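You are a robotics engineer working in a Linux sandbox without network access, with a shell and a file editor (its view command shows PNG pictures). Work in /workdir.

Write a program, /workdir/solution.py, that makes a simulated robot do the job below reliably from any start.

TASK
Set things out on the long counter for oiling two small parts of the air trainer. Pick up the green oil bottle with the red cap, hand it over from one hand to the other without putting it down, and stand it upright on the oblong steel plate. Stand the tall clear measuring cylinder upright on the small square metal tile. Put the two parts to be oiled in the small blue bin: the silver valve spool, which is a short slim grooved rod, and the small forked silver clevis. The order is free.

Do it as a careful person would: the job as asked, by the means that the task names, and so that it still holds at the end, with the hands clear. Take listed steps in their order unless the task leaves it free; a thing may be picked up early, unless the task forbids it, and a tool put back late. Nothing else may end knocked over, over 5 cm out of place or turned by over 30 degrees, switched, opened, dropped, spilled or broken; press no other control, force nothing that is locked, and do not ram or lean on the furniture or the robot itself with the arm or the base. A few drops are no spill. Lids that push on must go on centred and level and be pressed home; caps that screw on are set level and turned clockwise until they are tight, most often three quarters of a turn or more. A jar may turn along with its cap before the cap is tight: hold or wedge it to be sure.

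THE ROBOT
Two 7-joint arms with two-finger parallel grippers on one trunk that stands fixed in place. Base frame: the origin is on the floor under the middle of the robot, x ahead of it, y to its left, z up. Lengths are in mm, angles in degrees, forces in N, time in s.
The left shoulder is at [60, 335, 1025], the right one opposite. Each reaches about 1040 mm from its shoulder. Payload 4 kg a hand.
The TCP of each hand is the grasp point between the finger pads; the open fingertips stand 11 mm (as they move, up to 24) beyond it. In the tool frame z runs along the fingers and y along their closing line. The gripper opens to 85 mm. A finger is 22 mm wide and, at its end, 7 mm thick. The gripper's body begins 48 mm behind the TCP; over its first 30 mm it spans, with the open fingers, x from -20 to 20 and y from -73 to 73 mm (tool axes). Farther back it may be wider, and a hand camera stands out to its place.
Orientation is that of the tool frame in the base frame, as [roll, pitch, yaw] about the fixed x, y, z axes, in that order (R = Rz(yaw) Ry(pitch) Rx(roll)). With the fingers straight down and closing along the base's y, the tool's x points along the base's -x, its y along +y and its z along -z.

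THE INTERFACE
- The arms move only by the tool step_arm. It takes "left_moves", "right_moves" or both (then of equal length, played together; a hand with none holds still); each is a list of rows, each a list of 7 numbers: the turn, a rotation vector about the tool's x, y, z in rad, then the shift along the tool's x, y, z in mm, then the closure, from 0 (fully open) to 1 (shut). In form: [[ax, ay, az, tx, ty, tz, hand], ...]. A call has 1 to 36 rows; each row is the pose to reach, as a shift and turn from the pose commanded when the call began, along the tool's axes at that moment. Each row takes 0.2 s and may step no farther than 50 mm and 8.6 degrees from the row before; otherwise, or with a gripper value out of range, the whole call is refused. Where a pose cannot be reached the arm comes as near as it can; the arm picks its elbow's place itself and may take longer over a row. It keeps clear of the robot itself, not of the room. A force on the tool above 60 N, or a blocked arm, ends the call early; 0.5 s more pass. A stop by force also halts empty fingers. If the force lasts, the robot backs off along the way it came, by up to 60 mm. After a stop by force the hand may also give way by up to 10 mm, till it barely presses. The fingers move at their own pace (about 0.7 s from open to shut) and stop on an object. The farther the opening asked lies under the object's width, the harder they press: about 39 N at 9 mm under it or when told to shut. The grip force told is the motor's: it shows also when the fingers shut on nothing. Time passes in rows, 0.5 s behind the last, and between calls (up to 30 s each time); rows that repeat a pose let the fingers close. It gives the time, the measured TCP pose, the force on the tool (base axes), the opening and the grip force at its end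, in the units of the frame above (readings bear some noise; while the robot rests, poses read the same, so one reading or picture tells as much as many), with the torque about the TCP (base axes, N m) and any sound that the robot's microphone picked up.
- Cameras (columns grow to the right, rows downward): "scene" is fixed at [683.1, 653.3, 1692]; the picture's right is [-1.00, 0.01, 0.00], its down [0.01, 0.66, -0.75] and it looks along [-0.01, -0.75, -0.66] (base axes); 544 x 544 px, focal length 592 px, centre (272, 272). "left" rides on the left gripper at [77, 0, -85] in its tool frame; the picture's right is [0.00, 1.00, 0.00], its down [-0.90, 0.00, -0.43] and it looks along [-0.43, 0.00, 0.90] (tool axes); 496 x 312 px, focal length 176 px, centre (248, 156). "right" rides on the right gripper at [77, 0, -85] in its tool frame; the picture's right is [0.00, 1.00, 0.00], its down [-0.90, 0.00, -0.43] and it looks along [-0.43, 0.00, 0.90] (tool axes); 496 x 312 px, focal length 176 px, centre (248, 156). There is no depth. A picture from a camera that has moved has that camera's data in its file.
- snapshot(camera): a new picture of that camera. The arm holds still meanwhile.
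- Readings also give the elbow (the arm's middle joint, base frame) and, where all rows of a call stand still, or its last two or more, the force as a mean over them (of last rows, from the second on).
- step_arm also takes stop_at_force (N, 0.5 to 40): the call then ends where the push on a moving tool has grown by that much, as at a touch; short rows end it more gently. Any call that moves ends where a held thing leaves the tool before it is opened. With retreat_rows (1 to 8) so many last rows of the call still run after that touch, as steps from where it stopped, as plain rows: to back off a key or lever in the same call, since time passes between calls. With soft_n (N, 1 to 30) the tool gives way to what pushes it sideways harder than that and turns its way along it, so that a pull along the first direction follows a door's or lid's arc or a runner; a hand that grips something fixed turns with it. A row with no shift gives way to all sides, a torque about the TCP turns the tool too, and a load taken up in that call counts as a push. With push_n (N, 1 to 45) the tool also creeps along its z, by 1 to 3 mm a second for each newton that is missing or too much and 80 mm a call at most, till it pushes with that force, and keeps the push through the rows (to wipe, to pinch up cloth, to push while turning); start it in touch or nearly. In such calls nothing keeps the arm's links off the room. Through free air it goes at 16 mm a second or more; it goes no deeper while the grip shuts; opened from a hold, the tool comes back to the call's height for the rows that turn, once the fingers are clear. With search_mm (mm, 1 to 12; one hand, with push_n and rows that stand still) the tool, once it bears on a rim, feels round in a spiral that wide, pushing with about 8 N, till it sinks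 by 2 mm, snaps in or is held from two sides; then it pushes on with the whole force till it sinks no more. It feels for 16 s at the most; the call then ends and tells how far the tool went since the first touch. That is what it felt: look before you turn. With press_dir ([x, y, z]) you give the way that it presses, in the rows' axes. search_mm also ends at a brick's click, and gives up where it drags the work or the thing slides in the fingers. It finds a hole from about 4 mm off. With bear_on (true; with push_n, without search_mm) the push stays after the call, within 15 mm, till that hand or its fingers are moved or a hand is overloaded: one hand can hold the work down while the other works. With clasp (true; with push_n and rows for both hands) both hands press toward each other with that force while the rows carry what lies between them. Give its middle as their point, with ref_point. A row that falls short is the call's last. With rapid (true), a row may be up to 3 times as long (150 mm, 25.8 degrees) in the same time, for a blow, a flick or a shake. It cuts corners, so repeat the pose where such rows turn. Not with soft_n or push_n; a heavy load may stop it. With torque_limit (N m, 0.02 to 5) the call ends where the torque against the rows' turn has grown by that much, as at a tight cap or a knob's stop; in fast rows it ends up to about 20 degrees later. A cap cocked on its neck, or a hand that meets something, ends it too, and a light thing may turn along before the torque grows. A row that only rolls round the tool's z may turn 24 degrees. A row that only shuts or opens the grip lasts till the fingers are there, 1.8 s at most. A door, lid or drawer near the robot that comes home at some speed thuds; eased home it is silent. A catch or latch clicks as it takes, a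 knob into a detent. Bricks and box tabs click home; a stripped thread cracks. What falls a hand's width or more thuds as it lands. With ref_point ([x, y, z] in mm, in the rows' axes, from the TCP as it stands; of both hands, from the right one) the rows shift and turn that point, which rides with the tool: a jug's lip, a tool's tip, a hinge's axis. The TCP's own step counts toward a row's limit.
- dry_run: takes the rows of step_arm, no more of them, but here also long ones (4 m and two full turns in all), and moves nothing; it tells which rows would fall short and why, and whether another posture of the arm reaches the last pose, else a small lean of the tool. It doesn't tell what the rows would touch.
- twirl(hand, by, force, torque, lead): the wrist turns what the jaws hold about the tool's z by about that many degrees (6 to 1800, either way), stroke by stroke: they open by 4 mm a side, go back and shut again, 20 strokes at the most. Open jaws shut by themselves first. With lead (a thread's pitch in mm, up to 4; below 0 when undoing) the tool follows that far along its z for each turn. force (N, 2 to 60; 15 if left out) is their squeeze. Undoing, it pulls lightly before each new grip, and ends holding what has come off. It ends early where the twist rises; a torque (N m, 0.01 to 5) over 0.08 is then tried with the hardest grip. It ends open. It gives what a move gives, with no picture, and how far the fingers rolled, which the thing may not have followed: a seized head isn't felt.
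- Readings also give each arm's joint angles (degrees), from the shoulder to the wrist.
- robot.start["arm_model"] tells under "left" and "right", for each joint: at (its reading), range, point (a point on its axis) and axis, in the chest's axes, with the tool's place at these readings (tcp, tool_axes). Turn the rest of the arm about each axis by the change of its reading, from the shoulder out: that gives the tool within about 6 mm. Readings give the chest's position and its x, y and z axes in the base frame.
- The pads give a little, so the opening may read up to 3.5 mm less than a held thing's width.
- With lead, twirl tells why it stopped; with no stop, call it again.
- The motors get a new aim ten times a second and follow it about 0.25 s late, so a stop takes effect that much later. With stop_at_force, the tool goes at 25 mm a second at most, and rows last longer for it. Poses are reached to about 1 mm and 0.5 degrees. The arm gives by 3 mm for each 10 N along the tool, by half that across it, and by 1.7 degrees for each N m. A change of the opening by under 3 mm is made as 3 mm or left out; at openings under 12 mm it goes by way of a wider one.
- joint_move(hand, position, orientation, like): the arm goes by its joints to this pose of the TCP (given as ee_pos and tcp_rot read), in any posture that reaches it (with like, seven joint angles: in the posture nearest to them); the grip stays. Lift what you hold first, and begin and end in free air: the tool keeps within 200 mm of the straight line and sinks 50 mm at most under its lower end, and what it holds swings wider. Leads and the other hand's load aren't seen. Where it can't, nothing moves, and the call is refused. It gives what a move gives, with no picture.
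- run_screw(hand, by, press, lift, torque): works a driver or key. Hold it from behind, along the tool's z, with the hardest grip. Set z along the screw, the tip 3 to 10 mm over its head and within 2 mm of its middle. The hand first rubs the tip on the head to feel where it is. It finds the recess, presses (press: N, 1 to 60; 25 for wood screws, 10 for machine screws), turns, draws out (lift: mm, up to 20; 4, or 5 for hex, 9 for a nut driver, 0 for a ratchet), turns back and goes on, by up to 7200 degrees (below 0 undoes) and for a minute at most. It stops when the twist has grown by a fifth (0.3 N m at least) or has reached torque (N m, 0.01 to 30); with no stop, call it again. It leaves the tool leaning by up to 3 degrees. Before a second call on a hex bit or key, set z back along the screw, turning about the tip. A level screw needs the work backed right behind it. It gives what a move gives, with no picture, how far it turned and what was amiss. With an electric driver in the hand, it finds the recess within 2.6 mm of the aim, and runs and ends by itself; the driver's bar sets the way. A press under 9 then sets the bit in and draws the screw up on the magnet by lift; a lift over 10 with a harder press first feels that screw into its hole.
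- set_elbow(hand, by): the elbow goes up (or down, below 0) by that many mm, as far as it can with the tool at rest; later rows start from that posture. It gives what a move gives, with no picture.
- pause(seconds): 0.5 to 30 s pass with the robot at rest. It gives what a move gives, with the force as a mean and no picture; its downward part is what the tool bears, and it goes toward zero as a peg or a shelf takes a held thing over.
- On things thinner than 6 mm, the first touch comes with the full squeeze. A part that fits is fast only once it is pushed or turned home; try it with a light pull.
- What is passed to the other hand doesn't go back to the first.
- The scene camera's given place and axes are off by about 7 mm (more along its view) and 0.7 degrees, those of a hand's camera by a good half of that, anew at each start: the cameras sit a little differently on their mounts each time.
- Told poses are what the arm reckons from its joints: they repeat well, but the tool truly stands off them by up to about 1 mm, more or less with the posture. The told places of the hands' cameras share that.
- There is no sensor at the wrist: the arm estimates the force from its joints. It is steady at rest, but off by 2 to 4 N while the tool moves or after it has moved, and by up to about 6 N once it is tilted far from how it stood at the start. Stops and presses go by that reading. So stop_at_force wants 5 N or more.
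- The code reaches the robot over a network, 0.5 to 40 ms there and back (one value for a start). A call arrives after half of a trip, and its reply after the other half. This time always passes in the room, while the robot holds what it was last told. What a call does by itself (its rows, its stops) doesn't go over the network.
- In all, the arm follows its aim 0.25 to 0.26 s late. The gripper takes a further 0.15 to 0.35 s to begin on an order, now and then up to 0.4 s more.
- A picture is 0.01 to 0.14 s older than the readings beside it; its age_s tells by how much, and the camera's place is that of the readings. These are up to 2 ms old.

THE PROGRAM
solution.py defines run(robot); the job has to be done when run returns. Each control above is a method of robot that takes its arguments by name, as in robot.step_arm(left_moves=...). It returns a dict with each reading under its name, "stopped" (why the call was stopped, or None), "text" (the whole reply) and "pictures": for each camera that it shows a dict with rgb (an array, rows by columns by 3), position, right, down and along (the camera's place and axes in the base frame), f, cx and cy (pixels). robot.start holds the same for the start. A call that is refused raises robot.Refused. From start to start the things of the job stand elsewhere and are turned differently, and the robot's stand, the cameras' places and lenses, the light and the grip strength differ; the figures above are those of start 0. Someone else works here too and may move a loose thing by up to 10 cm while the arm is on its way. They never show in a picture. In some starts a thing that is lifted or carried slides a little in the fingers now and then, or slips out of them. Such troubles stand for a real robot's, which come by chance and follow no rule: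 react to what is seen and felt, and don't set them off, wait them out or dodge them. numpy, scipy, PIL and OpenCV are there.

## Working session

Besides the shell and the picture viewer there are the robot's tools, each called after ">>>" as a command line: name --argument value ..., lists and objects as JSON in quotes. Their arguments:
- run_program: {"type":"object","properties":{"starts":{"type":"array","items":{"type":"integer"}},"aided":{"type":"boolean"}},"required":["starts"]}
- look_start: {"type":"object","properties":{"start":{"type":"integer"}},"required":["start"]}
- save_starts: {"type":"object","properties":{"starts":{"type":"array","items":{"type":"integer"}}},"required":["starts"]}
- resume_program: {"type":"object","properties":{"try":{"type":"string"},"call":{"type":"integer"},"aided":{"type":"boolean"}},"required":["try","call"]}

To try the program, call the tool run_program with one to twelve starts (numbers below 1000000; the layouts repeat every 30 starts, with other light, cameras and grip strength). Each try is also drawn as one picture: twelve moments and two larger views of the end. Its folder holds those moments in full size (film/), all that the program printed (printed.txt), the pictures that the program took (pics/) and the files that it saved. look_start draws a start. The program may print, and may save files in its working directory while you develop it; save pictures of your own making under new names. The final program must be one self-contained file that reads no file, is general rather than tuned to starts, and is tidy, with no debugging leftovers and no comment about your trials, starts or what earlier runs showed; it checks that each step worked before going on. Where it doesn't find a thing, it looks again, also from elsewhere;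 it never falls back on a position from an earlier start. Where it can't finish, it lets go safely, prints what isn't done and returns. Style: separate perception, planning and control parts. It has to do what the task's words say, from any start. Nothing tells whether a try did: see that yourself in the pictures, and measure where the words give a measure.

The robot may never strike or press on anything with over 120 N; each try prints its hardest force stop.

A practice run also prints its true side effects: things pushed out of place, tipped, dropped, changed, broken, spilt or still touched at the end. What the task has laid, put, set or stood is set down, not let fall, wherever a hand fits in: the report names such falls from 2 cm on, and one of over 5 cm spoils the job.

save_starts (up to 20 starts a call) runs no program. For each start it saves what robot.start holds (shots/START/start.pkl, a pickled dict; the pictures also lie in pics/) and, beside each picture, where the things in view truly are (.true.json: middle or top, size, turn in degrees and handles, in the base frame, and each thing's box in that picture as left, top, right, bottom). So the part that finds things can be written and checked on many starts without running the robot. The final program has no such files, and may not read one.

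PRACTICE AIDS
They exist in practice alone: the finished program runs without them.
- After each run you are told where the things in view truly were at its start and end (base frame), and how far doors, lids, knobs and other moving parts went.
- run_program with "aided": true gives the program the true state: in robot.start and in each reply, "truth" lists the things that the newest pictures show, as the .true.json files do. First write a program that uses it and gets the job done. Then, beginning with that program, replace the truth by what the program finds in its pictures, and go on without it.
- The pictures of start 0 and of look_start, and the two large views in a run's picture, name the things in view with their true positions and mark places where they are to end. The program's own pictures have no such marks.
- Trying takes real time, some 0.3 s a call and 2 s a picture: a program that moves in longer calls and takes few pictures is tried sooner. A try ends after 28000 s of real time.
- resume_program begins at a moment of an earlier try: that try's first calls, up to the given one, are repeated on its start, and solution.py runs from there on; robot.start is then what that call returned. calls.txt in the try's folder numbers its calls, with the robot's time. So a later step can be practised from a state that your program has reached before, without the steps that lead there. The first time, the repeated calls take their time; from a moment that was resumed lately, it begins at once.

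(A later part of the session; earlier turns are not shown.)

```bash
cd /workdir/dev; cat parts/00_head.py parts/10_perception.py
```

```text
"""Sets out the oil bottle, the measuring cylinder, the valve spool and the clevis.

Lengths are in mm and angles in degrees, in the base frame. A hand's pose is
[x, y, z, heading, pitch]: the fingers point along the heading, pitched below
the horizontal, and their closing line is level.
"""

from collections import namedtuple
from contextlib import suppress
from dataclasses import dataclass, replace
from functools import cached_property
from itertools import combinations, permutations, product

import cv2
import numpy as np
from scipy.optimize import least_squares
from scipy.sparse.csgraph import dijkstra
from scipy.spatial.transform import Rotation

# --------------------------------------------------------------------------
# The things and the robot
# --------------------------------------------------------------------------

COUNTER = 900.0
WORK_AREA = ((404, 1080), (-780, 440))
TRAINER_FRONT = 580.0
TRAINER_GAP = 92.0
BIN_FLOOR = 3.0
BIN_INSIDE = 52.5
FULL_OPENING = 85.0
HANDS = ("left", "right")
OTHER = {"left": "right", "right": "left"}
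UP = np.array([0.0, 0.0, 1.0])

SIZES = {  # in the order in which they are looked for, the plainest first
    "bottle": (68, 68, 170),
    "bin": (120, 120, 50),
    "valve": (52, 36, 36),
    "supply": (126, 80, 75),
    "plate": (140, 70, 12),
    "tile": (64, 64, 9),
    "clevis": (51, 20, 20),
    "spool": (70, 16, 16),
    "cylinder": (50, 50, 170),
}
PROFILES = {  # (height, radius) of the two vessels
    "bottle": ((0, 34), (136, 34), (153, 14.3), (170, 14.3)),
    "cylinder": ((0, 22.7), (170, 25)),
}
PARTS = ("clevis", "spool")
WEIGHTS = {"bottle": 4.5, "cylinder": 1.5, "clevis": 1.0, "spool": 1.0}
GOALS = {"bottle": "plate", "cylinder": "tile", "clevis": "bin", "spool": "bin"}
SUPPORTS = {name: ("supply", "bin", "plate", "tile") for name in PARTS} | {name: ("plate", "tile") for name in PROFILES}


def level(heading):
    """The horizontal unit vector of a heading."""
    h = np.radians(heading)
    return np.stack([np.cos(h), np.sin(h), np.zeros_like(h)], -1)


def heading_of(vector):
    return np.degrees(np.arctan2(vector[..., 1], vector[..., 0]))


def wrap(angle, period=360.0):
    return (angle + period / 2) % period - period / 2


def length(vectors):
    return np.linalg.norm(vectors, axis=-1)


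def unit(vectors):
    return vectors / np.maximum(length(vectors), 1e-9)[..., None]


def grid(*ranges):
    return np.stack(np.meshgrid(*ranges, indexing="ij"), -1)


def turn_about(axis, degrees):
    k = np.cross(np.eye(3), axis)
    angle = np.radians(degrees)[..., None, None]
    return np.eye(3) + np.sin(angle) * k + (1 - np.cos(angle)) * (k @ k)


def tool_axes(heading, pitch):
    """The tool's axes as columns, with the camera on the upper side."""
    p = np.radians(pitch)[..., None]
    x = level(heading) * np.sin(p) + UP * np.cos(p)
    z = level(heading) * np.cos(p) - UP * np.sin(p)
    return np.stack([x, np.cross(z, x), z], -1)


def pose_of(position, axes):
    angles = heading_of(axes[..., 1]) + 90, np.degrees(np.arctan2(-axes[..., 2, 2], axes[..., 2, 0]))
    return np.concatenate([position, np.stack([wrap(angles[0]), angles[1]], -1)], -1)


def pose_change(start, goal):
    return np.concatenate([(goal - start)[..., :3], wrap((goal - start)[..., 3:])], -1)


def radius_at(name, height):
    return np.interp(height, *zip(*PROFILES[name]))


@dataclass
class Thing:
    """A thing by its middle and its long axis; a vessel's axis points to its top."""

    name: str
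    centre: np.ndarray
    axis: np.ndarray

    @property
    def yaw(self):
        return heading_of(self.axis)

    @property
    def standing(self):
        return self.name in PROFILES and self.axis[2] > 0.7

    @property
    def size(self):
        size = np.array(SIZES[self.name], float)
        return size[::-1] if self.name in PROFILES and not self.standing else size

    @property
    def foot(self):
        return self.centre[2] - self.size[2] / 2

    @property
    def top(self):
        return self.centre[2] + self.size[2] / 2

    @property
    def seat(self):
        """The height at which other things rest on it or in it."""
        return self.foot + BIN_FLOOR if self.name == "bin" else self.top

    def gap_to(self, places):
        """How far places lie outside its outline, seen from above."""
        offsets = (places - self.centre) @ turn_about(UP, self.yaw)
        if self.standing:
            return length(offsets[..., :2]) - self.size[0] / 2
        outside = abs(offsets[..., :2]) - self.size[:2] / 2
        return length(np.maximum(outside, 0)) + np.minimum(outside.max(-1), 0)


def upright(name, place, surface):
    """A vessel standing at a place on a surface of the given height."""
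    return Thing(name, np.array([place[0], place[1], surface + SIZES[name][2] / 2]), UP)


def come_to_rest(thing, surface):
    """A thing as it rests on a surface once it is let go."""
    axis = UP if thing.name in PROFILES else level(thing.yaw)
    return replace(upright(thing.name, thing.centre, surface), axis=axis)


def support_of(thing, things):
    for name in SUPPORTS.get(thing.name, ()):
        if name in things and things[name].gap_to(thing.centre) < 0 and abs(things[name].seat - thing.foot) < 5:
            return name
    return "counter"


def trainer_side(things):
    """The trainer stands to the left of the supply box."""
    return things["supply"].centre[1] + TRAINER_GAP if "supply" in things else 300.0


# --------------------------------------------------------------------------
# Perception: pictures and the cameras' true places
# --------------------------------------------------------------------------

CAMERAS = ("scene", *HANDS)
MOUNT_SPREAD = np.array([(7, 7, 12, 0.7, 0.7, 0.7)] + [(4, 4, 4, 0.4, 0.4, 0.4)] * 2)
OPPONENT_COLOURS = np.float32([(1, 1, 1), (1.5, 0, -1.5), (-0.75, 1.5, -0.75)]) / 3
MAP_STEP = 2.0
PATCH = 22


def blur(image, sigma):
    return cv2.GaussianBlur(image, (0, 0), sigma)


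def sample(image, columns, rows):
    """The image's values at tables of pixels; zero outside it."""
    return cv2.remap(image, np.float32(columns), np.float32(rows), cv2.INTER_LINEAR)


class View:
    """A picture with its camera and the robot's balls at that time."""

    def __init__(self, camera, picture, balls):
        self.camera = camera
        self.rgb = np.float32(picture["rgb"])
        self.f = float(picture["f"])
        self.middle = np.float32([picture["cx"], picture["cy"]]) - 0.5
        self.told = np.array(picture["position"]), np.array([picture[k] for k in ("right", "down", "along")]).T
        self.position, self.axes = self.told
        self.balls = balls
        self.edge_maps = {}

    def remount(self, error):
        """Corrects the told place by a shift and a turn in the camera's own axes."""
        position, axes = self.told
        self.position = position + axes @ error[:3]
        self.axes = axes @ Rotation.from_rotvec(np.radians(error[3:])).as_matrix()

    def pixels(self, x, y, z):
        """Columns and rows of points in the camera's axes; those behind it fall outside the picture."""
        scale = self.f / np.maximum(z, 1e-3)
        return np.clip(x * scale + self.middle[0], -5000, 5000), np.clip(y * scale + self.middle[1], -5000, 5000)

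    def project(self, points):
        """Columns, rows and depths of points in the base frame."""
        x, y, z = np.moveaxis((points - self.position) @ self.axes, -1, 0)
        return *self.pixels(x, y, z), z

    def on_counter(self, columns, rows):
        rays = np.stack([columns - self.middle[0], rows - self.middle[1], 0 * rows + self.f], -1) @ self.axes.T
        return self.position + rays * (COUNTER - self.position[2]) / rays[..., 2:]

    def cover(self, groups):
        """The pixels that lie within or just round the hull of any group of points."""
        mask = np.zeros(self.rgb.shape[:2], np.uint8)
        for points in groups:
            columns, rows, depth = self.project(points)
            if (depth > 2).sum() > 2:
                corners = np.int32(np.stack([columns, rows], -1)[depth > 2].round())
                cv2.fillConvexPoly(mask, cv2.convexHull(corners), 1)
        return cv2.dilate(mask, cv2.getStructuringElement(cv2.MORPH_ELLIPSE, (7, 7))) > 0

    @cached_property
    def free(self):
        """The pixels that the robot leaves free."""
        rays = self.balls[:, :3] - self.position
        side = unit(np.cross(rays, self.axes[:, 0] + 1e-3))
        rings = level(np.arange(0, 360, 30))[:, :2] @ np.stack([side, np.cross(unit(rays), side)], 1)
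        rings = self.balls[:, None, :3] + 1.05 * self.balls[:, None, 3:] * rings
        ahead = (self.project(rings)[2].min(1) > 2) & (length(rays) > 1.5 * self.balls[:, 3])
        return np.pad(~self.cover(rings[ahead])[2:-2, 2:-2], 2)

    @cached_property
    def grey(self):
        return np.log(self.rgb.mean(-1) + 8)

    @cached_property
    def tints(self):
        """For red, green and blue, how plainly each pixel has that colour."""
        image = np.log(blur(self.rgb, 0.7) + 12)
        pale = self.free & (np.ptp(image, axis=-1) < 0.35)
        image -= np.median(image[pale], 0) if pale.any() else 0
        others = np.stack([np.roll(image, shift, -1) for shift in (1, 2)])
        lead = image - 0.75 * others.max(0) - 0.25 * others.min(0)
        return np.clip((lead - 0.1) / 0.15, 0, 1)

    def edges(self, scale):
        """Each pixel's edge as a vector of twice its angle, and how busy it is there from 0 to 1."""
        if scale not in self.edge_maps:
            image = np.log(self.rgb + 20) @ OPPONENT_COLOURS.T
            dy, dx = np.gradient(blur(image, 0.6 * scale) - blur(image, 3.5 * scale), axis=(0, 1))
            some = self.free[::3, ::3] | (self.free.mean() < 0.01)
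            noise = np.median((dx * dx + dy * dy)[::3, ::3][some], 0)
            gain = 1 / (noise + 0.2 * noise[0] + 1e-8)
            energy, plus, cross = (dx * dx + dy * dy) @ gain, (dx * dx - dy * dy) @ gain, 2 * dx * dy @ gain
            usual = np.median(energy[::3, ::3][some]) + 1e-6
            around = 0.4 * energy + 0.8 * blur(energy, 1.5 * scale) + 1.5 * usual
            near = blur(energy, 0.8 * scale)
            self.edge_maps[scale] = np.dstack([plus / around, cross / around]), near / (near + 12 * usual)
        return self.edge_maps[scale]


def grain_map(view, places):
    """The counter's fine grain at a grid of places, and where the view shows it."""
    *pixels, depth = view.project(places)
    grey = sample(view.grey, *pixels)
    shown = (sample(np.float32(view.free), *pixels) > 0.99) & (depth < 3.2 * view.f)
    grain = blur(grey, 0.9) - blur(grey, 3.0)
    usual = np.median(abs(grain[shown])) if shown.any() else 1.0
    return grain * shown * (blur(grain * grain, 2.0) < (4 * usual) ** 2), shown


def grain_matches(first, second, places, reach):
    """Pairs of places at which two maps show the same patch of grain."""
    both = cv2.blur(np.float32(first[1] & second[1]), (2 * PATCH, 2 * PATCH))
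    edge = PATCH + reach
    for i, j in product(*(range(edge, count - edge, PATCH + 12) for count in both.shape)):
        if both[i, j] < 0.85:
            continue
        fits = cv2.matchTemplate(second[0][i - edge:i + edge, j - edge:j + edge],
                                 first[0][i - PATCH:i + PATCH, j - PATCH:j + PATCH], cv2.TM_CCORR_NORMED)
        u, v = np.unravel_index(fits.argmax(), fits.shape)
        if fits[u, v] > 0.35 and 0 < min(u, v) and max(u, v) < 2 * reach:
            lines = fits[u - 1:u + 2, v], fits[u, v - 1:v + 2]
            du, dv = ((c - a) / (4 * b - 2 * a - 2 * c + 1e-9) for a, b, c in lines)
            yield places[i, j], places[i, j] + MAP_STEP * np.array([u + du - reach, v + dv - reach, 0])


def calibrate(views):
    """The errors of the cameras' mounts that make all views agree about the counter's grain."""
    places = grid(*(np.arange(*span, MAP_STEP) for span in WORK_AREA), [COUNTER])[:, :, 0]

    def remount(scaled):
        errors = dict(zip(CAMERAS, scaled.reshape(-1, 6) * MOUNT_SPREAD))
        for view in views:
            view.remount(errors[view.camera])
        return errors

    def misfit(scaled):
        remount(scaled)
        return np.concatenate([scaled] + [(a.on_counter(*p) - b.on_counter(*q)).ravel() for a, p, b, q in pairs])

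    scaled = np.zeros(MOUNT_SPREAD.size)
    for reach, tolerance in ((16, 4.0), (4, 1.0)):
        remount(scaled)
        pairs = []
        for (a, first), (b, second) in combinations([(view, grain_map(view, places)) for view in views], 2):
            found = np.array(list(grain_matches(first, second, places, reach)))
            if len(found):
                pairs.append((a, a.project(found[:, 0])[:2], b, b.project(found[:, 1])[:2]))
        scaled = least_squares(misfit, scaled, loss="cauchy", f_scale=tolerance).x
    return remount(scaled)


# --------------------------------------------------------------------------
# Perception: the things' outlines
# --------------------------------------------------------------------------

HALO = 14.0


def halo_round(long, wide):
    """Points a little way off a rectangle."""
    ring = level(np.arange(0, 360, 22.5))
    return (ring / abs(ring).max(-1, keepdims=True) * (long / 2, wide / 2, 0) + HALO * ring).T


def square(half):
    corners = half * np.array([(1, 1), (-1, 1), (-1, -1), (1, -1)])
    return list(zip(corners, np.roll(corners, 1, 0)))


class Block:
    """The edges of a box that lies level, with more lines (from, to) on its top."""

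    faces_the_eye = False

    def __init__(self, size, spacing, lines=()):
        half = np.array(size) / 2
        edges = [(np.array([*a, half[2]]), np.array([*b, half[2]]), UP, UP) for a, b in lines]
        for (i, j, k), s, t in product(((0, 1, 2), (1, 2, 0), (2, 0, 1)), (-1, 1), (-1, 1)):
            along, first, second = np.eye(3)[[i, j, k]] * np.array([[1], [s], [t]])
            if size[i] > 15:
                edges.append((half * (first + second - along), half * (first + second + along), first, second))
        marks = []
        for a, b, first, second in edges:
            count = max(2, round(length(b - a) / spacing))
            marks += [(a + (b - a) * (n + 0.5) / count, (b - a) / count, first, second) for n in range(count)]
        self.points, self.steps, *self.faces = np.float32(marks).transpose(1, 2, 0)
        self.core = (grid(np.linspace(-0.7, 0.7, 4), (-0.6, 0.6), [0.6]).reshape(-1, 3) * half).T
        self.halo = halo_round(*size[:2])

    def outline(self, eyes):
        """For eyes in the shape's axes: points on its edges, their steps along them, and which are seen."""
        first, second = (eyes @ face > (self.points * face).sum(0) for face in self.faces)
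        return self.points, self.steps, first | second


class Round:
    """The edges of a turned shape: sides (height, radius, height, radius), rings (height, radius, facing)."""

    faces_the_eye = True

    def __init__(self, height, spacing, sides, rings, core):
        marks = []
        for (h0, r0, h1, r1), side in product(sides, (-1, 1)):
            count = max(2, round(np.hypot(h1 - h0, r1 - r0) / spacing))
            marks += [(h0 + (h1 - h0) * share - height / 2, r0 + (r1 - r0) * share,
                       (h1 - h0) / count, (r1 - r0) / count, side) for share in (np.arange(count) + 0.5) / count]
        self.sides = np.float32(marks).T
        marks = []
        for h, r, facing in rings:
            count = max(12, round(2 * np.pi * r / spacing))
            marks += [(h - height / 2, r, 2 * np.pi * (n + 0.5) / count, 2 * np.pi * r / count, facing)
                      for n in range(count)]
        self.rings = np.float32(marks).T
        self.core = np.outer((1, 0, 0), np.array(core) - height / 2)
        self.halo = halo_round(height, 2 * rings[0][1])

    def outline(self, eyes):
        """For eyes in the shape's axes: points on its edges, their steps along them, and which are seen."""
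        rise, distance = eyes[:, :1], eyes[:, 2:] + 1e-3
        h, r, dh, dr, side = self.sides
        c = np.clip((r + dr / dh * (rise - h)) / distance, -1, 1)
        s = side * np.sqrt(1 - c * c)
        sides = h, r * s, r * c, dh, dr * s, dr * c, abs(c) < 1
        h, r, angle, step, facing = self.rings
        c, s = np.cos(angle), np.sin(angle)
        rings = h, r * s, r * c, 0 * h, step * c, -step * s, (distance * c > r) | (facing * (rise - h) > 0)
        marks = np.concatenate([np.stack(np.broadcast_arrays(*part), 1) for part in (sides, rings)], 2)
        return marks[:, :3], marks[:, 3:6], marks[:, 6] > 0


SHAPES = {
    "bottle": Round(170, 10, [(3, 34, 136, 34), (136, 34, 152, 15.5), (153, 14.3, 169, 14.3)],
                    [(2, 33.7, -1), (45, 34.4, 0), (92, 34.4, 0), (136, 34, 1), (153, 14.3, 0), (169.5, 13.4, 1)],
                    (10, 25, 105, 120, 135)),
    "cylinder": Round(170, 7, [(3, 22.8, 170, 24.8)], [(1.5, 23, 1), (170.3, 24.7, 1)], range(25, 150, 20)),
    "spool": Round(70, 4, [(0, 8, 17, 8), (17, 4.5, 28, 4.5), (28, 8, 42, 8), (42, 4.5, 53, 4.5), (53, 8, 70, 8)],
                   [(0, 8, -1), (17, 8, 1), (28, 8, -1), (42, 8, 1), (53, 8, -1), (70, 8, 1)], range(4, 70, 9)),
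    "clevis": Block((50, 20, 20), 5, [((-4, -5.5), (25, -5.5)), ((-4, 5.5), (25, 5.5)), ((-4, -5.5), (-4, 5.5))]),
    "plate": Block((140, 70, 12), 12),
    "tile": Block((62, 62, 9), 6),
    "bin": Block((117, 117, 50), 16, square(BIN_INSIDE)),
    "supply": Block((122, 76, 75), 14),
    "valve": Block((52, 36, 36), 9),
}
TINTS = {"valve": [0], "bottle": [0, 1], "bin": [2]}
PERIODS = {"bottle": 360, "cylinder": 360, "clevis": 360, "tile": 90, "bin": 90}


def frames_of(shape, centres, axes, view):
    """A shape's axes (as columns) at each pose; a round one turns its z toward the camera."""
    across = unit(np.cross(view.position - centres if shape.faces_the_eye else UP, axes))
    return np.stack([axes, across, np.cross(axes, across)], -1)


def outline_points(thing, view):
    shape = SHAPES[thing.name]
    frame = frames_of(shape, thing.centre, thing.axis, view)
    points = shape.outline(((view.position - thing.centre) @ frame)[None])[0]
    return thing.centre + (frame @ points.reshape(3, -1)).T
```

```bash
cd /workdir/dev; cat parts/15_search.py parts/17_world.py
```

```text
# --------------------------------------------------------------------------
# Perception: finding things
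# --------------------------------------------------------------------------

SHORT_OUTLINE = 60.0
CANDIDATES = 8
BATCH = 600
SHORTLISTS = dict.fromkeys(SIZES, 1500) | dict.fromkeys(("supply", "plate", "tile"), 9000)
SURE = {"bottle": 0.28, "bin": 0.3, "valve": 0.2, "supply": 0.3, "plate": 0.35, "tile": 0.28,
        "spool": 0.15, "clevis": 0.3, "cylinder": 0.17}


@dataclass
class Fit:
    """A pose of a thing, how well it matches, and how many pixels of its outline are in view."""

    thing: Thing = None
    score: float = 0.0
    shown: float = 0.0

    def __bool__(self):
        return self.thing is not None

    @property
    def sure(self):
        return bool(self) and self.score > SURE[self.thing.name]

    @property
    def weight(self):
        """The score, marked down where few pixels speak for it."""
        return self.score * self.shown / (self.shown + 5 * SHORT_OUTLINE)


def mouth_of(box):
    """The inner corners of the bin's rim."""
    return box.centre + (box.top - box.centre[2]) * UP + 1.35 * BIN_INSIDE * level(box.yaw + np.arange(45, 360, 90))


class Matcher:
    """Rates poses of one thing on a support by how well its outline and its colour show in some views."""

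    def __init__(self, name, views, things, support, near):
        self.name, self.shape, self.views, self.support = name, SHAPES[name], views, support
        self.fine, self.coarse = [], []
        hiding = [thing for other, thing in things.items()
                  if other not in (name, support) and not (other == "cylinder" and name == "tile")]
        for view in views:
            free = np.float32(view.free & ~view.cover(outline_points(thing, view) for thing in hiding))
            if support == "bin":
                free *= view.cover([mouth_of(things["bin"])])
            fault = 1 - view.tints[..., TINTS[name]].max(-1) if name in TINTS else view.tints.max(-1)
            pixels_per_mm = view.f / length(near - view.position)
            scale = 1 if pixels_per_mm < 0.75 else 2 if pixels_per_mm < 1.6 else 4
            for maps, (edges, stir) in ((self.fine, view.edges(max(scale // 2, 1))), (self.coarse, view.edges(scale))):
                maps.append([np.dstack([edges * free[..., None], free]), np.dstack([fault * free, stir * free, free])])
            self.coarse[-1][0] = blur(self.coarse[-1][0], 1.3 * scale)

    def evidence(self, view, edges, looks, centres, axes):
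        """For each pose: edges found on the outline, its length in view, and the looks within and round it."""
        frames = frames_of(self.shape, centres, axes, view)
        turn, shift = np.float32(view.axes.T @ frames), np.float32((centres - view.position) @ view.axes)[..., None]
        points, steps, seen = self.shape.outline(-(shift * turn).sum(1))
        x, y, z = (turn @ points + shift).transpose(1, 0, 2)
        dx, dy, dz = (turn @ steps).transpose(1, 0, 2)
        z = np.maximum(z, 1e-3)
        dx, dy = (dx - x * dz / z) * view.f / z, (dy - y * dz / z) * view.f / z
        plus, cross, free = sample(edges, *view.pixels(x, y, z)).transpose(2, 0, 1)
        squared = dx * dx + dy * dy + 1e-9
        weight = seen * np.minimum(np.sqrt(squared), 8)
        found = (weight * (plus * (dy * dy - dx * dx) - 2 * cross * dx * dy) / squared).sum(1)
        shown = (weight * free).sum(1)
        trust = np.clip((shown / (weight.sum(1) + 1e-9) - 0.2) / 0.5, 0, 1)
        within, around = (sample(looks, *view.pixels(*(turn @ np.float32(marks) + shift).transpose(1, 0, 2))).sum(1)
                          for marks in (self.shape.core, self.shape.halo))
        return trust[:, None] * np.column_stack([found, shown, within, around])

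    def cues(self, centres, axes, maps):
        """For each pose: the share of its outline that shows, its length, wrong colour, stir within and round it."""
        sums = np.zeros((len(centres), 8))
        for view, (edges, looks) in zip(self.views, maps):
            *pixels, depth = view.project(centres)
            reach = view.middle + 0.4 * max(SIZES[self.name]) * view.f / np.maximum(depth, 1)[:, None]
            rows = np.flatnonzero((abs(np.transpose(pixels) - view.middle) < reach).all(-1) & (depth > 1))
            for i in range(0, len(rows), BATCH):
                batch = rows[i:i + BATCH]
                sums[batch] += self.evidence(view, edges, looks, centres[batch], axes[batch])
        found, shown, fault, within, inner, _, around, outer = sums.T
        fault = (fault + 0.5 * (self.name in TINTS)) / (inner + 0.5)
        within, around = (within + 0.1) / (inner + 0.5), (around + 0.1) / (outer + 0.5)
        return found / (shown + SHORT_OUTLINE), shown, fault, within, around

    def rate(self, centres, axes, maps):
        """Each pose's score, and the length of its outline that is in view."""
        scores, shown, fault, within, around = self.cues(centres, axes, maps)
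        if self.support == "bin":
            return scores * (1 - fault ** 2) * np.clip(2 * within, 0, 1.3), shown
        if self.name in PARTS:
            return scores * (1 - around) * np.clip(2 * (within - around) + 0.3, 0.1, 2), shown
        if self.name in ("plate", "tile", "cylinder"):
            scores *= 1 - within
        return scores * (1 - fault ** 2), shown

    def fit(self, thing):
        scores, shown = self.rate(thing.centre[None], thing.axis[None], self.fine)
        return Fit(thing, scores[0], shown[0])

    def shown_within(self, distance, thing):
        """The length of a thing's outline in the views that were taken from within a distance."""
        return sum(self.evidence(view, *maps, thing.centre[None], thing.axis[None])[0, 1]
                   for view, maps in zip(self.views, self.fine) if length(view.position - thing.centre) < distance)

    def occupied(self, thing):
        """Whether a small part's place is as busy as it is with the part there, even if its outline is faint."""
        return self.name in PARTS and self.cues(thing.centre[None], thing.axis[None], self.fine)[3][0] > 0.5

    def outlined(self, thing):
        """Whether a thing's outline shows plainly, however it looks within."""
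        return self.cues(thing.centre[None], thing.axis[None], self.fine)[0][0] > 0.35

    def refine(self, centre, axis, shifts=np.eye(3)[:2], hinge=UP):
        """Climbs to the best pose nearby, shifting along two directions and turning about a hinge."""
        turn = np.degrees(5.0 / max(SIZES[self.name])) * (abs(axis @ hinge) < 0.9)
        moves = grid((0, -1, 1), (0, -1, 1), (0, -1, 1) if turn else (0,)).reshape(-1, 3)
        for maps, step in ((self.coarse, 1), (self.fine, 0.4), (self.fine, 0.15)):
            for _ in range(5):
                centres = centre + 2.5 * step * moves[:, :2] @ shifts
                axes = turn_about(hinge, turn * step * moves[:, 2]) @ axis
                scores, shown = self.rate(centres, axes, maps)
                best = scores.argmax()
                centre, axis = centres[best], axes[best]
                if best == 0:
                    break
        return Fit(Thing(self.name, centre, axis), scores[best], shown[best])

    def busiest(self, places):
        """The places round which most edges of the right colour lie."""
        total = 0
        for view, (_, looks) in zip(self.views, self.coarse):
            *pixels, depth = view.project(np.resize(places, (len(places) // 1000 + 1, 1000, 3)))
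            spread = np.clip(0.3 * max(SIZES[self.name]) * view.f / max(np.median(depth), 300), 1, 15)
            fault, stir, free = looks.transpose(2, 0, 1)
            total += sample(blur(np.dstack([stir * (1 - fault), free]), spread), *pixels).reshape(-1, 2)
        return places[np.argsort(-(total[:, 0] / (total[:, 1] + 0.3))[:len(places)])[:SHORTLISTS[self.name]]]

    def search(self, places, standing):
        """The best fits with the thing's middle near any of the places."""
        axes = UP[None]
        if not standing:
            axes = level(np.arange(0, PERIODS.get(self.name, 180), np.degrees(13.0 / max(SIZES[self.name]))))
            places = self.busiest(places) if len(places) > SHORTLISTS[self.name] else places
        scores = self.rate(np.repeat(places, len(axes), 0), np.tile(axes, (len(places), 1)), self.coarse)[0]
        scores = scores.reshape(len(places), -1)
        fits = []
        while len(fits) < CANDIDATES and scores.max() > 0.01:
            i, j = np.unravel_index(scores.argmax(), scores.shape)
            fits.append(self.refine(places[i], axes[j]))
            scores[length(places - places[i]) < 12] = 0
        return fits


def search(name, views, things, near=None, reach=np.inf, lying=False):
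    """Fits of a thing at all free places of the counter and of what it may rest on."""
    size = Thing(name, UP, level(0.0) if lying else UP).size
    step = 4.0 if max(size) < 100 or name == "cylinder" else 6.0
    area = grid(*(np.arange(*span, step) for span in WORK_AREA), [COUNTER]).reshape(-1, 3)
    if "supply" in things:
        area = area[(area[:, 0] < TRAINER_FRONT + 40) | (area[:, 1] < trainer_side(things))]
    if near is not None:
        area = area[length((area - near)[:, :2]) < reach]
    gaps = {other: thing.gap_to(area) for other, thing in things.items() if other != name and thing.foot < COUNTER + 2}
    fits = []
    for support in ("counter", *(other for other in SUPPORTS.get(name, ()) if other in gaps and not lying)):
        allowed = np.ones(len(area), bool)
        for other, gap in gaps.items():
            allowed &= gap < 0 if other == support else gap > 0.3 * min(size[:2]) * (support == "counter")
        if allowed.any():
            places = area[allowed]
            places[:, 2] = (things[support].seat if support in things else COUNTER) + size[2] / 2
            matcher = Matcher(name, views, things, support, places.mean(0))
            fits += matcher.search(places, name in PROFILES and not lying)
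    return fits


# --------------------------------------------------------------------------
# Perception: keeping track of the things
# --------------------------------------------------------------------------

MOVED_AT_MOST = 135.0
WELL_SHOWN = 50.0
CLOSE_BY = 350.0
LEAST_SLIDE = 10.0
LEAST_PUSH = 6.0
SLIGHT_SHIFT = 3.5
BYSTANDERS = ("supply", "valve")


def clearly_better(new, old):
    """Whether a fit beats another; the farther off it is, the better it has to match."""
    distance = min(length(new.thing.centre - old.thing.centre), 90)
    return new.score > (1.1 + distance / 100) * max(old.score, 0) + 0.02


def seen_in_hand(vessel, closing_line, views):
    """A held vessel as the views show it: it may have slid down between the pads."""
    def slid(fit):
        return fit.sure and (vessel.centre - fit.thing.centre) @ vessel.axis > LEAST_SLIDE

    matcher = Matcher(vessel.name, views, {}, None, vessel.centre)
    shifts = np.array([-vessel.axis, np.cross(vessel.axis, closing_line)])
    centres = vessel.centre + grid(np.arange(0.0, 91, 3), np.arange(-6, 7, 3)).reshape(-1, 2) @ shifts
    starts = np.argsort(-matcher.rate(centres, np.tile(vessel.axis, (len(centres), 1)), matcher.coarse)[0])[:4]
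    fits = [matcher.refine(centre, vessel.axis, shifts, closing_line) for centre in (vessel.centre, *centres[starts])]
    near, new = fits[0], max(fits, key=lambda fit: fit.score)
    if slid(new) and (slid(near) or new.score > 1.5 * near.score):
        return replace(vessel, centre=new.thing.centre)
    return vessel


class World:
    """What the pictures have shown of the things and of the cameras."""

    def __init__(self):
        self.mounts = {}
        self.things = {}
        self.gone = {}
        self.refuted = []

    def view(self, camera, picture, balls):
        view = View(camera, picture, balls)
        view.remount(self.mounts.get(camera, np.zeros(6)))
        return view

    def best_real(self, fits):
        """The best fit, but rather not one at a place where a close look has shown nothing."""
        def refuted(thing):
            return any(ghost.name == thing.name and length(ghost.centre - thing.centre) < 15 for ghost in self.refuted)

        return max(fits, key=lambda fit: (fit.sure and not refuted(fit.thing), fit.weight), default=Fit())

    def find(self, names, views):
        """Searches the whole counter for things; the first views also tell how the cameras are mounted."""
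        self.mounts = self.mounts or calibrate(views)
        for name in names:
            others = {other: thing for other, thing in self.things.items() if other != name}
            fit = self.best_real(search(name, views, others))
            if name in PROFILES and fit.score < 1.5 * SURE[name]:
                fit = self.best_real([*search(name, views, others, lying=True), *filter(None, [fit])])
            if fit.sure:
                self.things[name] = fit.thing

    def follow(self, name, views, loads):
        """Keeps a thing where it was, unless the views show it better close by or plainly elsewhere."""
        thing, others = self.things[name], {**self.things, **loads}
        matcher = Matcher(name, views, others, support_of(thing, self.things), thing.centre)
        old, new = matcher.fit(thing), matcher.refine(thing.centre, thing.axis)
        occupied = matcher.occupied(thing)
        traces = new.score > 0.5 * SURE[name] or occupied or matcher.outlined(thing)
        self.gone[name] = old.shown > WELL_SHOWN and not traces
        close = matcher.shown_within(CLOSE_BY, new.thing) > 3 * WELL_SHOWN
        sharper = close and clearly_better(new, old) and name not in ("bin", *BYSTANDERS)
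        pushed = name == "bin" and old.score < 0.7 * new.score and length(new.thing.centre - thing.centre) > LEAST_PUSH
        if new.sure and (sharper or pushed):
            self.things[name] = new.thing
        faint = new.score < (0.5 if occupied and not close else 1.3) * SURE[name]
        if old.shown > WELL_SHOWN and (faint or pushed):
            found = self.best_real(search(name, views, others, thing.centre, MOVED_AT_MOST))
            needed = 2.0 if occupied else 0.75 if self.gone[name] else 1.1
            if found.score > needed * SURE[name] and clearly_better(found, new):
                self.things[name], self.gone[name] = found.thing, False

    def update(self, views, loads, heeded):
        """Follows all things; tells whether the heeded one has shifted at all, or another more than slightly."""
        before = dict(self.things)
        for name in SIZES:
            if name in self.things:
                self.follow(name, views, loads)
        return any(length(self.things[name].centre - thing.centre) > SLIGHT_SHIFT * (name != heeded)
                   for name, thing in before.items())

    def forget(self, name):
        if name in self.things:
            self.refuted.append(self.things.pop(name))

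    def confirm(self, name):
        """Forgets a thing if the last look has shown its place without it; tells whether it is still known."""
        if self.gone.get(name):
            self.forget(name)
        return name in self.things
```

```bash
cd /workdir/dev; sed -n 1,450p parts/20_planning.py
```

```text
# --------------------------------------------------------------------------
# Planning: the arms
# --------------------------------------------------------------------------

PAD_HALF_WIDTH = 11.0
ARM_WEIGHTS = (18.2, 20.4, 11.1)  # the arm's weight as shared out to its elbow, wrist and TCP
WRIST_BALLS = np.array(
    [(0, y, -68, 20) for y in (-12, 12)]
    + [(0, y, -90, 22) for y in (-20, 20)]
    + [(-40, y, z, 15) for y in (-8, 8) for z in (-95, -110)]
    + [(84, 0, -99, 21), (55, 0, -115, 10)]
    + [(62, y, -154, 24) for y in (-30, 0, 30)]
    + [(0, 0, z, 41) for z in (-135, -170, -205, -240)]
    + [(0, 0, -275, 54), (0, 0, -310, 64)], float)


def fingertip(opening):
    """How far the fingertips stand beyond the TCP; they swing out as they shut."""
    return np.sqrt(57.0 ** 2 - (opening / 2 - 5) ** 2) - 32


def pad_balls(opening):
    tip = fingertip(opening)
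    return np.array([(x, side * (opening / 2 + 3.5), tip - back, 3.5) for side in (-1, 1)
                     for x in (-7.5, 0, 7.5) for back in (3.5, 13, 24, 34)])


def hand_balls(opening):
    """Balls (x, y, z, radius) round the hand behind its pads, in the tool frame."""
    half, out = opening / 2, fingertip(opening) - fingertip(FULL_OPENING)
    links = [(10, half + 7, out - 35), (5, half + 22, out - 41), (5, 0.8 * half + 31, out - 63),
             (5, 0.5 * half + 43, 1.5 * out - 84), (10, half / 2 + 12, out / 2 - 53)]
    fingers = [(sx * x, sy * y, z, 10) for x, y, z in links for sx in (-1, 1) for sy in (-1, 1)]
    return np.vstack([fingers, WRIST_BALLS])


def carried(balls, position, axes):
    """Balls of the tool frame at one or more poses of the tool."""
    centres = position[..., None, :] + balls[:, :3] @ np.swapaxes(axes, -1, -2)
    return np.concatenate([centres, np.broadcast_to(balls[:, 3:], centres.shape[:-1] + (1,))], -1)


class Arm:
    """Kinematics of one arm, with its elbow kept up."""

    def __init__(self, model, chest):
        self.at = np.array(model["at"])
        self.limits = np.array(model["range"])
        self.points = np.array(model["point"]) + chest
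        self.axes = unit(np.array(model["axis"]))
        self.tcp = np.array(model["tcp"]) + chest
        self.tool = np.array(model["tool_axes"]).T
        tcp, self.stretched_tool, points, axes = self.forward(np.zeros(7))
        self.signs = np.sign(axes[:, 1] + axes[:, 2])
        self.shoulder = np.array([*points[0, :2], points[1, 2]])
        self.upper, self.fore, self.hand = np.diff([*points[[1, 3, 5], 2], tcp[2]])

    def forward(self, joints):
        """The tool's position and axes, and each joint's point and axis."""
        turn, shift = np.eye(3), np.zeros(joints.shape[:-1] + (3,))
        points, axes = [], []
        for i, (point, axis) in enumerate(zip(self.points, self.axes)):
            points.append(turn @ point + shift)
            axes.append(np.broadcast_to(turn @ axis, shift.shape))
            turn = turn @ turn_about(axis, joints[..., i] - self.at[i])
            shift = points[-1] - turn @ point
        return turn @ self.tcp + shift, turn @ self.tool, np.stack(points, -2), np.stack(axes, -2)

    def inverse(self, pose, flip=False):
        """Joint angles for poses (NaN out of reach). The wrist rather bends up for a low pitch, unless flipped."""
        axes = tool_axes(pose[..., 3], pose[..., 4])
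        wrist = pose[..., :3] - self.hand * axes[..., 2] - self.shoulder
        cosine = (length(wrist) ** 2 - self.upper ** 2 - self.fore ** 2) / (2 * self.upper * self.fore)
        elbow = np.arccos(np.where(abs(cosine) < 1, cosine, np.nan))
        lean = np.arctan2(length(wrist[..., :2]), wrist[..., 2]) - np.arctan2(
            self.fore * np.sin(elbow), self.upper + self.fore * np.cos(elbow))
        pan, lean, elbow = heading_of(wrist), np.degrees(lean), np.degrees(elbow)
        m = turn_about((0, 1, 0), -lean - elbow) @ turn_about(UP, -pan) @ axes @ self.stretched_tool.T
        bias = np.clip((38 - pose[..., 4]) / 10, -0.7, 0.7) * length(m[..., :2, 2])
        s = np.where((m[..., 0, 2] < bias) != flip, -1.0, 1.0)
        twist, bend, roll = np.degrees([np.arctan2(s * m[..., 1, 2], s * m[..., 0, 2]),
                                        s * np.arccos(np.clip(m[..., 2, 2], -1, 1)),
                                        np.arctan2(s * m[..., 2, 1], -s * m[..., 2, 0])])
        return np.stack([pan, lean, 0 * pan, elbow, twist, bend, roll], -1) * self.signs

    def slack(self, joints):
        """Degrees left to each joint's end, a stretched elbow counting as one."""
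        slack = np.minimum(joints - self.limits[:, 0], self.limits[:, 1] - joints)
        slack[..., 3] = np.minimum(slack[..., 3], joints[..., 3] - 12)
        return np.nan_to_num(slack, nan=-1.0)

    def follow(self, joints, poses):
        """The postures that step_arm runs through along rows of poses: it turns the joints least."""
        track = []
        joints = np.broadcast_to(joints, (len(poses), 7))
        for pose in poses.transpose(1, 0, 2):
            for _ in range(2):
                position, axes, points, hinges = self.forward(joints)
                turn = np.cross(axes, tool_axes(pose[:, 3], pose[:, 4]), axis=1).sum(-1) / 2
                error = np.hstack([(pose[:, :3] - position) / 300, turn])
                rates = np.concatenate([np.cross(hinges, position[:, None] - points) / 300, hinges], -1)
                pull = np.linalg.solve(rates.transpose(0, 2, 1) @ rates + 1e-4 * np.eye(6), error[..., None])
                joints = joints + np.clip(np.degrees(rates @ pull)[..., 0], -20, 20)
            track.append(joints)
        return np.stack(track, 1)

    def moment(self, joints, weight):
        """The moment (N m) of the arm and its load about the shoulder."""
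        position, _, points, _ = self.forward(joints)
        elbow, wrist, tcp = (length((p - self.shoulder)[..., :2]) / 1000
                             for p in (points[..., 3, :], points[..., 5, :], position))
        return ARM_WEIGHTS[0] * elbow + ARM_WEIGHTS[1] * wrist + (ARM_WEIGHTS[2] + weight) * tcp

    def balls(self, joints, opening, load=None):
        """Balls round the arm, and round the pads with their load, in the base frame."""
        position, axes, points, _ = self.forward(joints)
        links = [points[..., a, :] + share * (points[..., b, :] - points[..., a, :])
                 for a, b, count in ((0, 1, 2), (1, 3, 7), (3, 5, 6))
                 for share in np.arange(count) / count]
        links = np.stack(links, -2)
        links = np.concatenate([links, np.full(links.shape[:-1] + (1,), 62.0)], -1)
        ends = pad_balls(opening) if load is None else np.vstack([pad_balls(opening), load.balls])
        return (np.concatenate([links, carried(hand_balls(opening), position, axes)], -2),
                carried(ends, position, axes))


# --------------------------------------------------------------------------
# Planning: free space and paths
# --------------------------------------------------------------------------

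TRAVEL_MARGIN = 18.0
HAUL_MARGIN = 12.0
CLOSE_MARGIN = 7.0
OVER_RIM = 2.0  # a part skims the bin's rim, so that it can't fall far into the bin
LEAST_MARGIN = 2.5
AMPLE_MARGIN = 35.0
LEAST_SLACK = 5.0
EASY_MOMENT = 31.0
MOST_MOMENT = 34.0
PATH_TRIES = 1500
HALT_BEFORE = 120.0
CARRY_STEP = 12.0
DETOURS = (0, -40, 40, -85, 85, -145, 145, -220, 220)
SAFE_FROM_EDGE = WORK_AREA[0][0] + 120
FURNITURE = [(-10, 0, 0, 0, 0, 60, 0, 2000), (1100, -1330, 0, 500, 500, 0, 0, 2000)]  # the trunk, the counter's end
UNSEEN_THINGS = (900, 0, 0, 520, 1000, 0, 0, COUNTER + 182)

Leg = namedtuple("Leg", "position axes joints bound_for")


def prisms_of(thing):
    """Upright prisms (x, y, yaw, half length, half width, rounding, foot, top) round a thing."""
    (x, y), (a, b) = thing.centre[:2], thing.size[:2] / 2
    if thing.name == "bottle" and thing.standing:
        return [(x, y, 0, 0, 0, r, thing.foot, thing.foot + h) for r, h in ((a, 141), (25, 149), (15, 170))]
    if thing.standing:
        return [(x, y, 0, 0, 0, a, thing.foot, thing.top)]
    if thing.name == "bin":
        wall = (a - BIN_INSIDE) / 2
        return [(*(thing.centre + (a - wall) * level(yaw))[:2], yaw, wall, a, 0, thing.foot, thing.top)
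                for yaw in thing.yaw + np.arange(0, 360, 90)]
    return [(x, y, thing.yaw, a, b, 0, thing.foot, thing.top)]


def prism_gap(balls, prism):
    x, y, yaw, a, b, rounding, foot, top = prism
    c, s, _ = level(yaw)
    dx, dy = balls[..., 0] - x, balls[..., 1] - y
    u, v = abs(c * dx + s * dy) - a, abs(c * dy - s * dx) - b
    side = np.hypot(np.maximum(u, 0), np.maximum(v, 0)) + np.minimum(np.maximum(u, v), 0) - rounding
    over = np.maximum(balls[..., 2] - top, foot - balls[..., 2])
    gap = np.hypot(np.maximum(side, 0), np.maximum(over, 0)) + np.minimum(np.maximum(side, over), 0)
    return (gap - balls[..., 3]).min(-1)


def prisms_gap(balls, prisms):
    return np.min([prism_gap(balls, prism) for prism in prisms], 0)


def ball_gap(these, those):
    a, b = these[..., :3], those[..., :3]
    squares = (a ** 2).sum(-1)[..., :, None] + (b ** 2).sum(-1)[..., None, :] - 2 * a @ np.swapaxes(b, -1, -2)
    return (np.sqrt(np.maximum(squares, 0)) - these[..., :, None, 3] - those[..., None, :, 3]).min((-1, -2))


def between(start, goal, step, turn=4.0):
    """Poses at even steps of at most so many mm and degrees, up to the goal."""
    count = max(1, int(np.ceil(max(length((goal - start)[:3]) / step, length((goal - start)[3:]) / turn))))
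    return np.linspace(start, goal, count + 1)[1:]


class Space:
    """What one arm has to keep clear of: the counter, the things, the furniture, the other arm."""

    def __init__(self, arm, things, other=None, blind=False, leeway=0.0):
        self.arm = arm
        self.things = things
        self.other = other
        self.leeway = leeway
        self.prisms = {name: prisms_of(thing) for name, thing in things.items()}
        self.prisms["trainer"] = [(TRAINER_FRONT + 500, trainer_side(things) + 500, 0, 500, 500, 0, 0, 2000)]
        self.prisms["room"] = FURNITURE + [UNSEEN_THINGS] * blind

    def outward(self, place):
        return heading_of(place[..., :3] - self.arm.shoulder)

    def gaps(self, joints, opening, load=None, touch=()):
        """The gap to each obstacle in each posture. The pads and their load may meet what touch names."""
        body, ends = self.arm.balls(joints, opening, load)
        body[..., 3] -= self.leeway
        whole = np.concatenate([body, ends], -2)
        above = (body if "counter" in touch else whole)[..., 2:, :]
        gaps = [(above[..., 2] - above[..., 3]).min(-1) - COUNTER]
        gaps += [prisms_gap(body if name in touch else whole, prisms) for name, prisms in self.prisms.items()]
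        if self.other is not None:
            gaps.append(ball_gap(whole, self.other))
        return np.array(gaps)

    def ground_gap(self, places, but=()):
        """How far places lie from the nearest thing, seen from above."""
        gaps = [thing.gap_to(places) for name, thing in self.things.items() if name not in but]
        return np.min(gaps + [np.full(places.shape[:-1], 1000.0)], 0)

    def rate(self, poses, opening, load=None, touch=(), ample=AMPLE_MARGIN):
        """How roomy and easy each row of poses is, at its worst; -inf where it can't be done."""
        joints = self.arm.inverse(poses)
        slack = self.arm.slack(joints)
        moment = self.arm.moment(np.nan_to_num(joints), WEIGHTS[load.name] if load else 0.0)
        able = (slack.min((-1, -2)) > LEAST_SLACK) & (moment.max(-1) < MOST_MOMENT)
        scores = np.full(len(poses), -np.inf)
        if able.any():
            joints = joints[able]
            gap = self.gaps(joints, opening, load, touch).min((0, -1))
            strain = 0.6 * np.maximum(22 - slack[able], 0).sum(-1) + 8 * np.maximum(moment[able] - EASY_MOMENT, 0)
            strain += 5 * abs(np.sin(np.radians(joints[..., 4])) * np.sin(np.radians(joints[..., 5])))
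            room = AMPLE_MARGIN * (2 * np.sqrt(np.clip(gap / ample, 0, 1)) - 1)
            scores[able] = np.where(gap > LEAST_MARGIN, room - strain.max(-1), -np.inf)
        return scores

    def spare_room(self, joints, opening, load, margin):
        """The room to spare along tracks of postures; near a tight end less than the margin is asked."""
        gaps, track = self.gaps(joints, opening, load), self.arm.forward(joints)[0]
        asked = margin
        for end, least in ((slice(1), -np.inf), (slice(-1, None), 1.5)):
            tight = np.minimum(np.maximum(gaps[..., end], least), np.maximum(gaps[..., end].min(0), CLOSE_MARGIN))
            asked = np.minimum(asked, tight - 1.5 + 0.15 * np.maximum(length(track - track[..., end, :]) - 80, 0))
        return (gaps - asked).min((0, -1))

    def way_points(self, start, goal):
        """Poses above, beside and nearer the shoulder than both ends of a move and its middle."""
        poses = []
        for pose in pose_of(*self.arm.forward(np.array([start, (start + goal) / 2, goal]))[:2]):
            point, heading, pitch, outward = pose[:3], pose[3], pose[4], self.outward(pose)
            for rise, back in product((0, 50, 110, 180, 250), (0, 90, 220)):
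                place = point + rise * UP - back * level(outward)
                poses.append([*place, heading, pitch])
                if rise > 100:
                    poses.append([*place, outward, np.clip(pitch, 20, 55)])
            for rise, back, pan in product((30, 160), (60, 220), (-18, 18)):
                spoke = turn_about(UP, pan) @ (point - self.arm.shoulder - back * level(outward))
                poses.append([*(self.arm.shoulder + spoke + rise * UP), heading + pan, pitch])
        return np.array(poses)

    def passable(self, a, b, opening):
        """Whether the straight joint move from a to b is free."""
        return self.spare_room(np.linspace(a, b, 4 + int(abs(b - a).max() / 1.5)), opening, None, TRAVEL_MARGIN) > 0

    def halts(self, a, b):
        """Postures that cut a joint move into pieces which keep as near a straight line as joint_move wants."""
        for count in range(1, 7):
            cuts = np.linspace(a, b, count + 1)
            tracks = self.arm.forward(np.linspace(cuts[:-1], cuts[1:], 12))[0]
            stray = length(tracks - np.linspace(tracks[0], tracks[-1], 12)).max()
            if stray < 120 and (tracks[[0, -1], :, 2].min(0) - tracks[..., 2].min(0)).max() < 30:
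                break
        return list(cuts[1:])

    def legs(self, start, pose, opening, barred, wary):
        """The joint moves of a path; if wary, with a halt a little before its end."""
        path = self.path(start, pose, opening, barred)
        if not path:
            return []
        halts = [(halt, b) for a, b in zip(path, path[1:]) for halt in self.halts(a, b)]
        last = np.linspace(halts[-2][0] if len(halts) > 1 else start, path[-1], 40)
        left = length(self.arm.forward(last)[0] - pose[:3])
        if wary and left[0] > 1.5 * HALT_BEFORE:
            halts.insert(-1, (last[left > HALT_BEFORE][-1], path[-1]))
        legs = [Leg(*self.arm.forward(halt)[:2], halt, node) for halt, node in halts]
        return [*legs[:-1], Leg(pose[:3], tool_axes(*pose[3:]), path[-1], path[-1])]

    def path(self, start, pose, opening, barred):
        """For an empty hand: postures from the start on, joined by free joint moves; none without a way."""
        goal = self.arm.inverse(pose)
        if self.arm.slack(goal).min() < 1:
            return []
        vias = self.way_points(start, goal)
        nodes = np.vstack([start, goal, self.arm.inverse(vias), self.arm.inverse(vias, flip=True)])
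        keep = (self.arm.slack(nodes).min(-1) > LEAST_SLACK) & (abs(nodes[:, 4]) < 140)
        keep[keep] = self.gaps(nodes[keep], opening).min(0) > TRAVEL_MARGIN
        keep[:2] = True
        nodes = nodes[keep]
        position = self.arm.forward(nodes)[0]
        costs = 60 + length(position - position[:, None]) + 2 * abs(nodes - nodes[:, None]).max(-1)
        for joints in barred:
            costs[0, abs(nodes - joints).max(-1) < 3] = 0
        checked = set()
        for _ in range(PATH_TRIES):
            total, before = dijkstra(costs, indices=0, return_predecessors=True)
            if np.isinf(total[1]):
                break
            route = [1]
            while route[0] != 0:
                route.insert(0, before[route[0]])
            for i, j in zip(route, route[1:]):
                if (i, j) not in checked and not self.passable(nodes[i], nodes[j], opening):
                    costs[i, j] = costs[j, i] = 0
                    break
                checked.add((i, j))
            else:
                return list(nodes[route])
        return []

    def routes(self, start, goal, grip):
        """The corners of ways that rise to a height, bend once, and come down there or at the goal."""
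        first, last = self.outward(start), self.outward(goal)
        goal = goal.copy()
        goal[3] = start[3] + wrap(last - first) + wrap(goal[3] - last) - wrap(start[3] - first)
        aside = np.array([*level(heading_of(goal - start) + 90), 0, 0])
        first, last = (pose[2] - grip.hang(pose[4]) for pose in (start, goal))
        profiles = set()
        for height in COUNTER + np.array(grip.carry_heights):
            up, down = max(first, height), max(last, height)
            profiles |= {(first, up, height, height, down, last), (first, first, height, height, down, last),
                         (first, up, max(up, last), last, last, last)}
        routes = []
        for profile, share, offset in product(sorted(profiles), (0.25, 0.5, 0.75), DETOURS):
            for turned, swerve in ((share, 0), (share, -25), (share, 25), (0, 0), (1, 0)):
                via = start + (share, share, 0, turned, turned) * (goal - start) + offset * aside + (0, 0, 0, swerve, 0)
                routes.append(np.array([start, start, via, via, goal, goal]))
                routes[-1][:, 2] = profile
        routes = np.array(routes)
        routes[..., 2] += grip.hang(routes[..., 4])
        return routes

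    def haul(self, joints, start, goal, grip, support):
        """Poses along a free way for a load: low and over bare counter if it can be; None without a way."""
        routes = self.routes(start, goal, grip)
        tracks = np.concatenate([np.linspace(routes[:, i], routes[:, i + 1], count, False, axis=1)
                                 for i, count in enumerate((3, 12, 2, 12, 3))] + [routes[:, 5:]], 1)
        legs = np.diff(routes, axis=1)
        costs = (length(legs[..., :2]) + 1.5 * abs(legs[..., 2]) + 1.5 * length(legs[..., 3:])).sum(-1)
        costs += 60 * (legs[:, 1, 2] > 5)
        costs += 0.3 * np.hypot(length(legs[..., :3]), 3 * length(legs[..., 3:])).sum(-1)
        ground = self.ground_gap(tracks[..., :3], [support]) - grip.width / 2
        costs += 12 * np.clip(np.minimum(ground[:, [0, -1]].min(-1), 20) - ground.min(-1), 0, 25)
        costs += 5 * np.maximum(min(start[0], goal[0], SAFE_FROM_EDGE) - tracks[..., 0].min(-1), 0)
        space = self
        if support == "bin":
            box = self.things["bin"]
            height = tracks[..., 2] - grip.hang(tracks[..., 4]) - box.top - OVER_RIM
            costs += 130 * np.clip(height * (box.gap_to(tracks[..., :3]) < 20) - 0.3, 0, 3).max(-1)
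            sunk = replace(box, centre=box.centre - (HAUL_MARGIN - OVER_RIM + 1) * UP)
            space = Space(self.arm, {**self.things, "bin": sunk}, self.other)
        for batch in np.array_split(np.argsort(costs), 40):
            postures = self.arm.follow(joints, tracks[batch])
            room = space.spare_room(postures, grip.width, grip, HAUL_MARGIN)
            missed = length(self.arm.forward(postures)[0] - tracks[batch, :, :3]).max(-1)
            able = (room > 0) & (missed < 12) & (self.arm.slack(postures)[:, 3:].min((-1, -2)) > 1)
            able &= self.arm.moment(postures, WEIGHTS[grip.name])[:, 3:].max(-1) < MOST_MOMENT + 0.5
            if able.any():
                route = routes[batch[np.where(able, costs[batch] - 3 * np.minimum(room, 12), np.inf).argmin()]]
                legs = [between(a, b, CARRY_STEP) for a, b in zip(route, route[1:]) if length(b - a) > 0.1]
                return np.vstack([legs[0], *(np.vstack([a[-1], b]) for a, b in zip(legs, legs[1:]))])
        return None

    def stage(self, poses, grip):
        """How many poses to go before the next look: few where the load might sweep a thing along."""
        if grip.name in PARTS:
            skimming = prisms_gap(grip.ends_at(poses[:16]), sum(self.prisms.values(), [])) < OVER_RIM + 3
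            return max(np.append(skimming, True).argmax(), 1)
        near = self.ground_gap(poses[:8, :3]) < grip.width / 2 + 3
        moving = length((poses[:8] - poses[0])[:, :2]) > 1
        return min(8, 3 + np.append(near & moving, True).argmax()) if (near & moving).any() else 8


# --------------------------------------------------------------------------
# Planning: grips and the order of the work
# --------------------------------------------------------------------------

APPROACH = 85.0
OVER_BIN = 75.0
BIN_PLAY = 6.0
MEETINGS_TRIED = 10
PART_GRIPS = (  # the fingers' play, shifts, gaps and leeway: roomy grips first, then those for tight places
    (24, (0,), (2,), 0),
    (8, (0, -5, 5), (2,), 0),
    (6, (0, -4, 4, -8, 8, -11, 11), (2, 6), 8),
)
HIGH_GRIPS = {"bottle": 88.0, "cylinder": 95.0}
LOW_GRIP = 35.0
GRIP_SPACING = HIGH_GRIPS["bottle"] - LOW_GRIP
HIGHEST_HOLD = 130.0
LIFTING_REACH = 910.0
LONGEST_DRAW = 95.0
DROP_COSTS = {0: 0, 6: 9, 11: 17, 16: 32, 24: 70}
PLATE_LEEWAY = 20.0
PARKED = {"left": np.array([360.0, 380, 1230, -15, 55]), "right": np.array([350.0, -500, 1230, 10, 55])}


@dataclass
class Grip:
    """How a hand holds a thing: the thing's middle, long axis and upward direction in the tool frame."""

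    name: str
    width: float
    centre: np.ndarray
    axis: np.ndarray
    up: np.ndarray
    merit: float = 0.0
    play: float = 35.0

    @property
    def opening(self):
        """The opening with which the fingers come and go."""
        return min(FULL_OPENING, self.width + self.play)

    @property
    def lift(self):
        return 14.0 if self.name in PARTS else 28.0

    @property
    def carry_heights(self):
        """Heights over the counter for the load's underside; a part at least just clears the bin's rim."""
        return (SIZES["bin"][2] + OVER_RIM, 89.0, 130.0, 200.0) if self.name in PARTS else (50.0, 75.0, 115.0, 200.0)

    @property
    def upright_pitch(self):
        return np.degrees(np.arctan2(-self.up[2], self.up[0]))

    @property
    def height(self):
        """How far over a vessel's foot the pads hold it."""
        return SIZES[self.name][2] / 2 - self.centre @ self.axis

    @property
    def precarious(self):
        return self.name in PROFILES and self.height > HIGHEST_HOLD

    @property
    def endwise(self):
```

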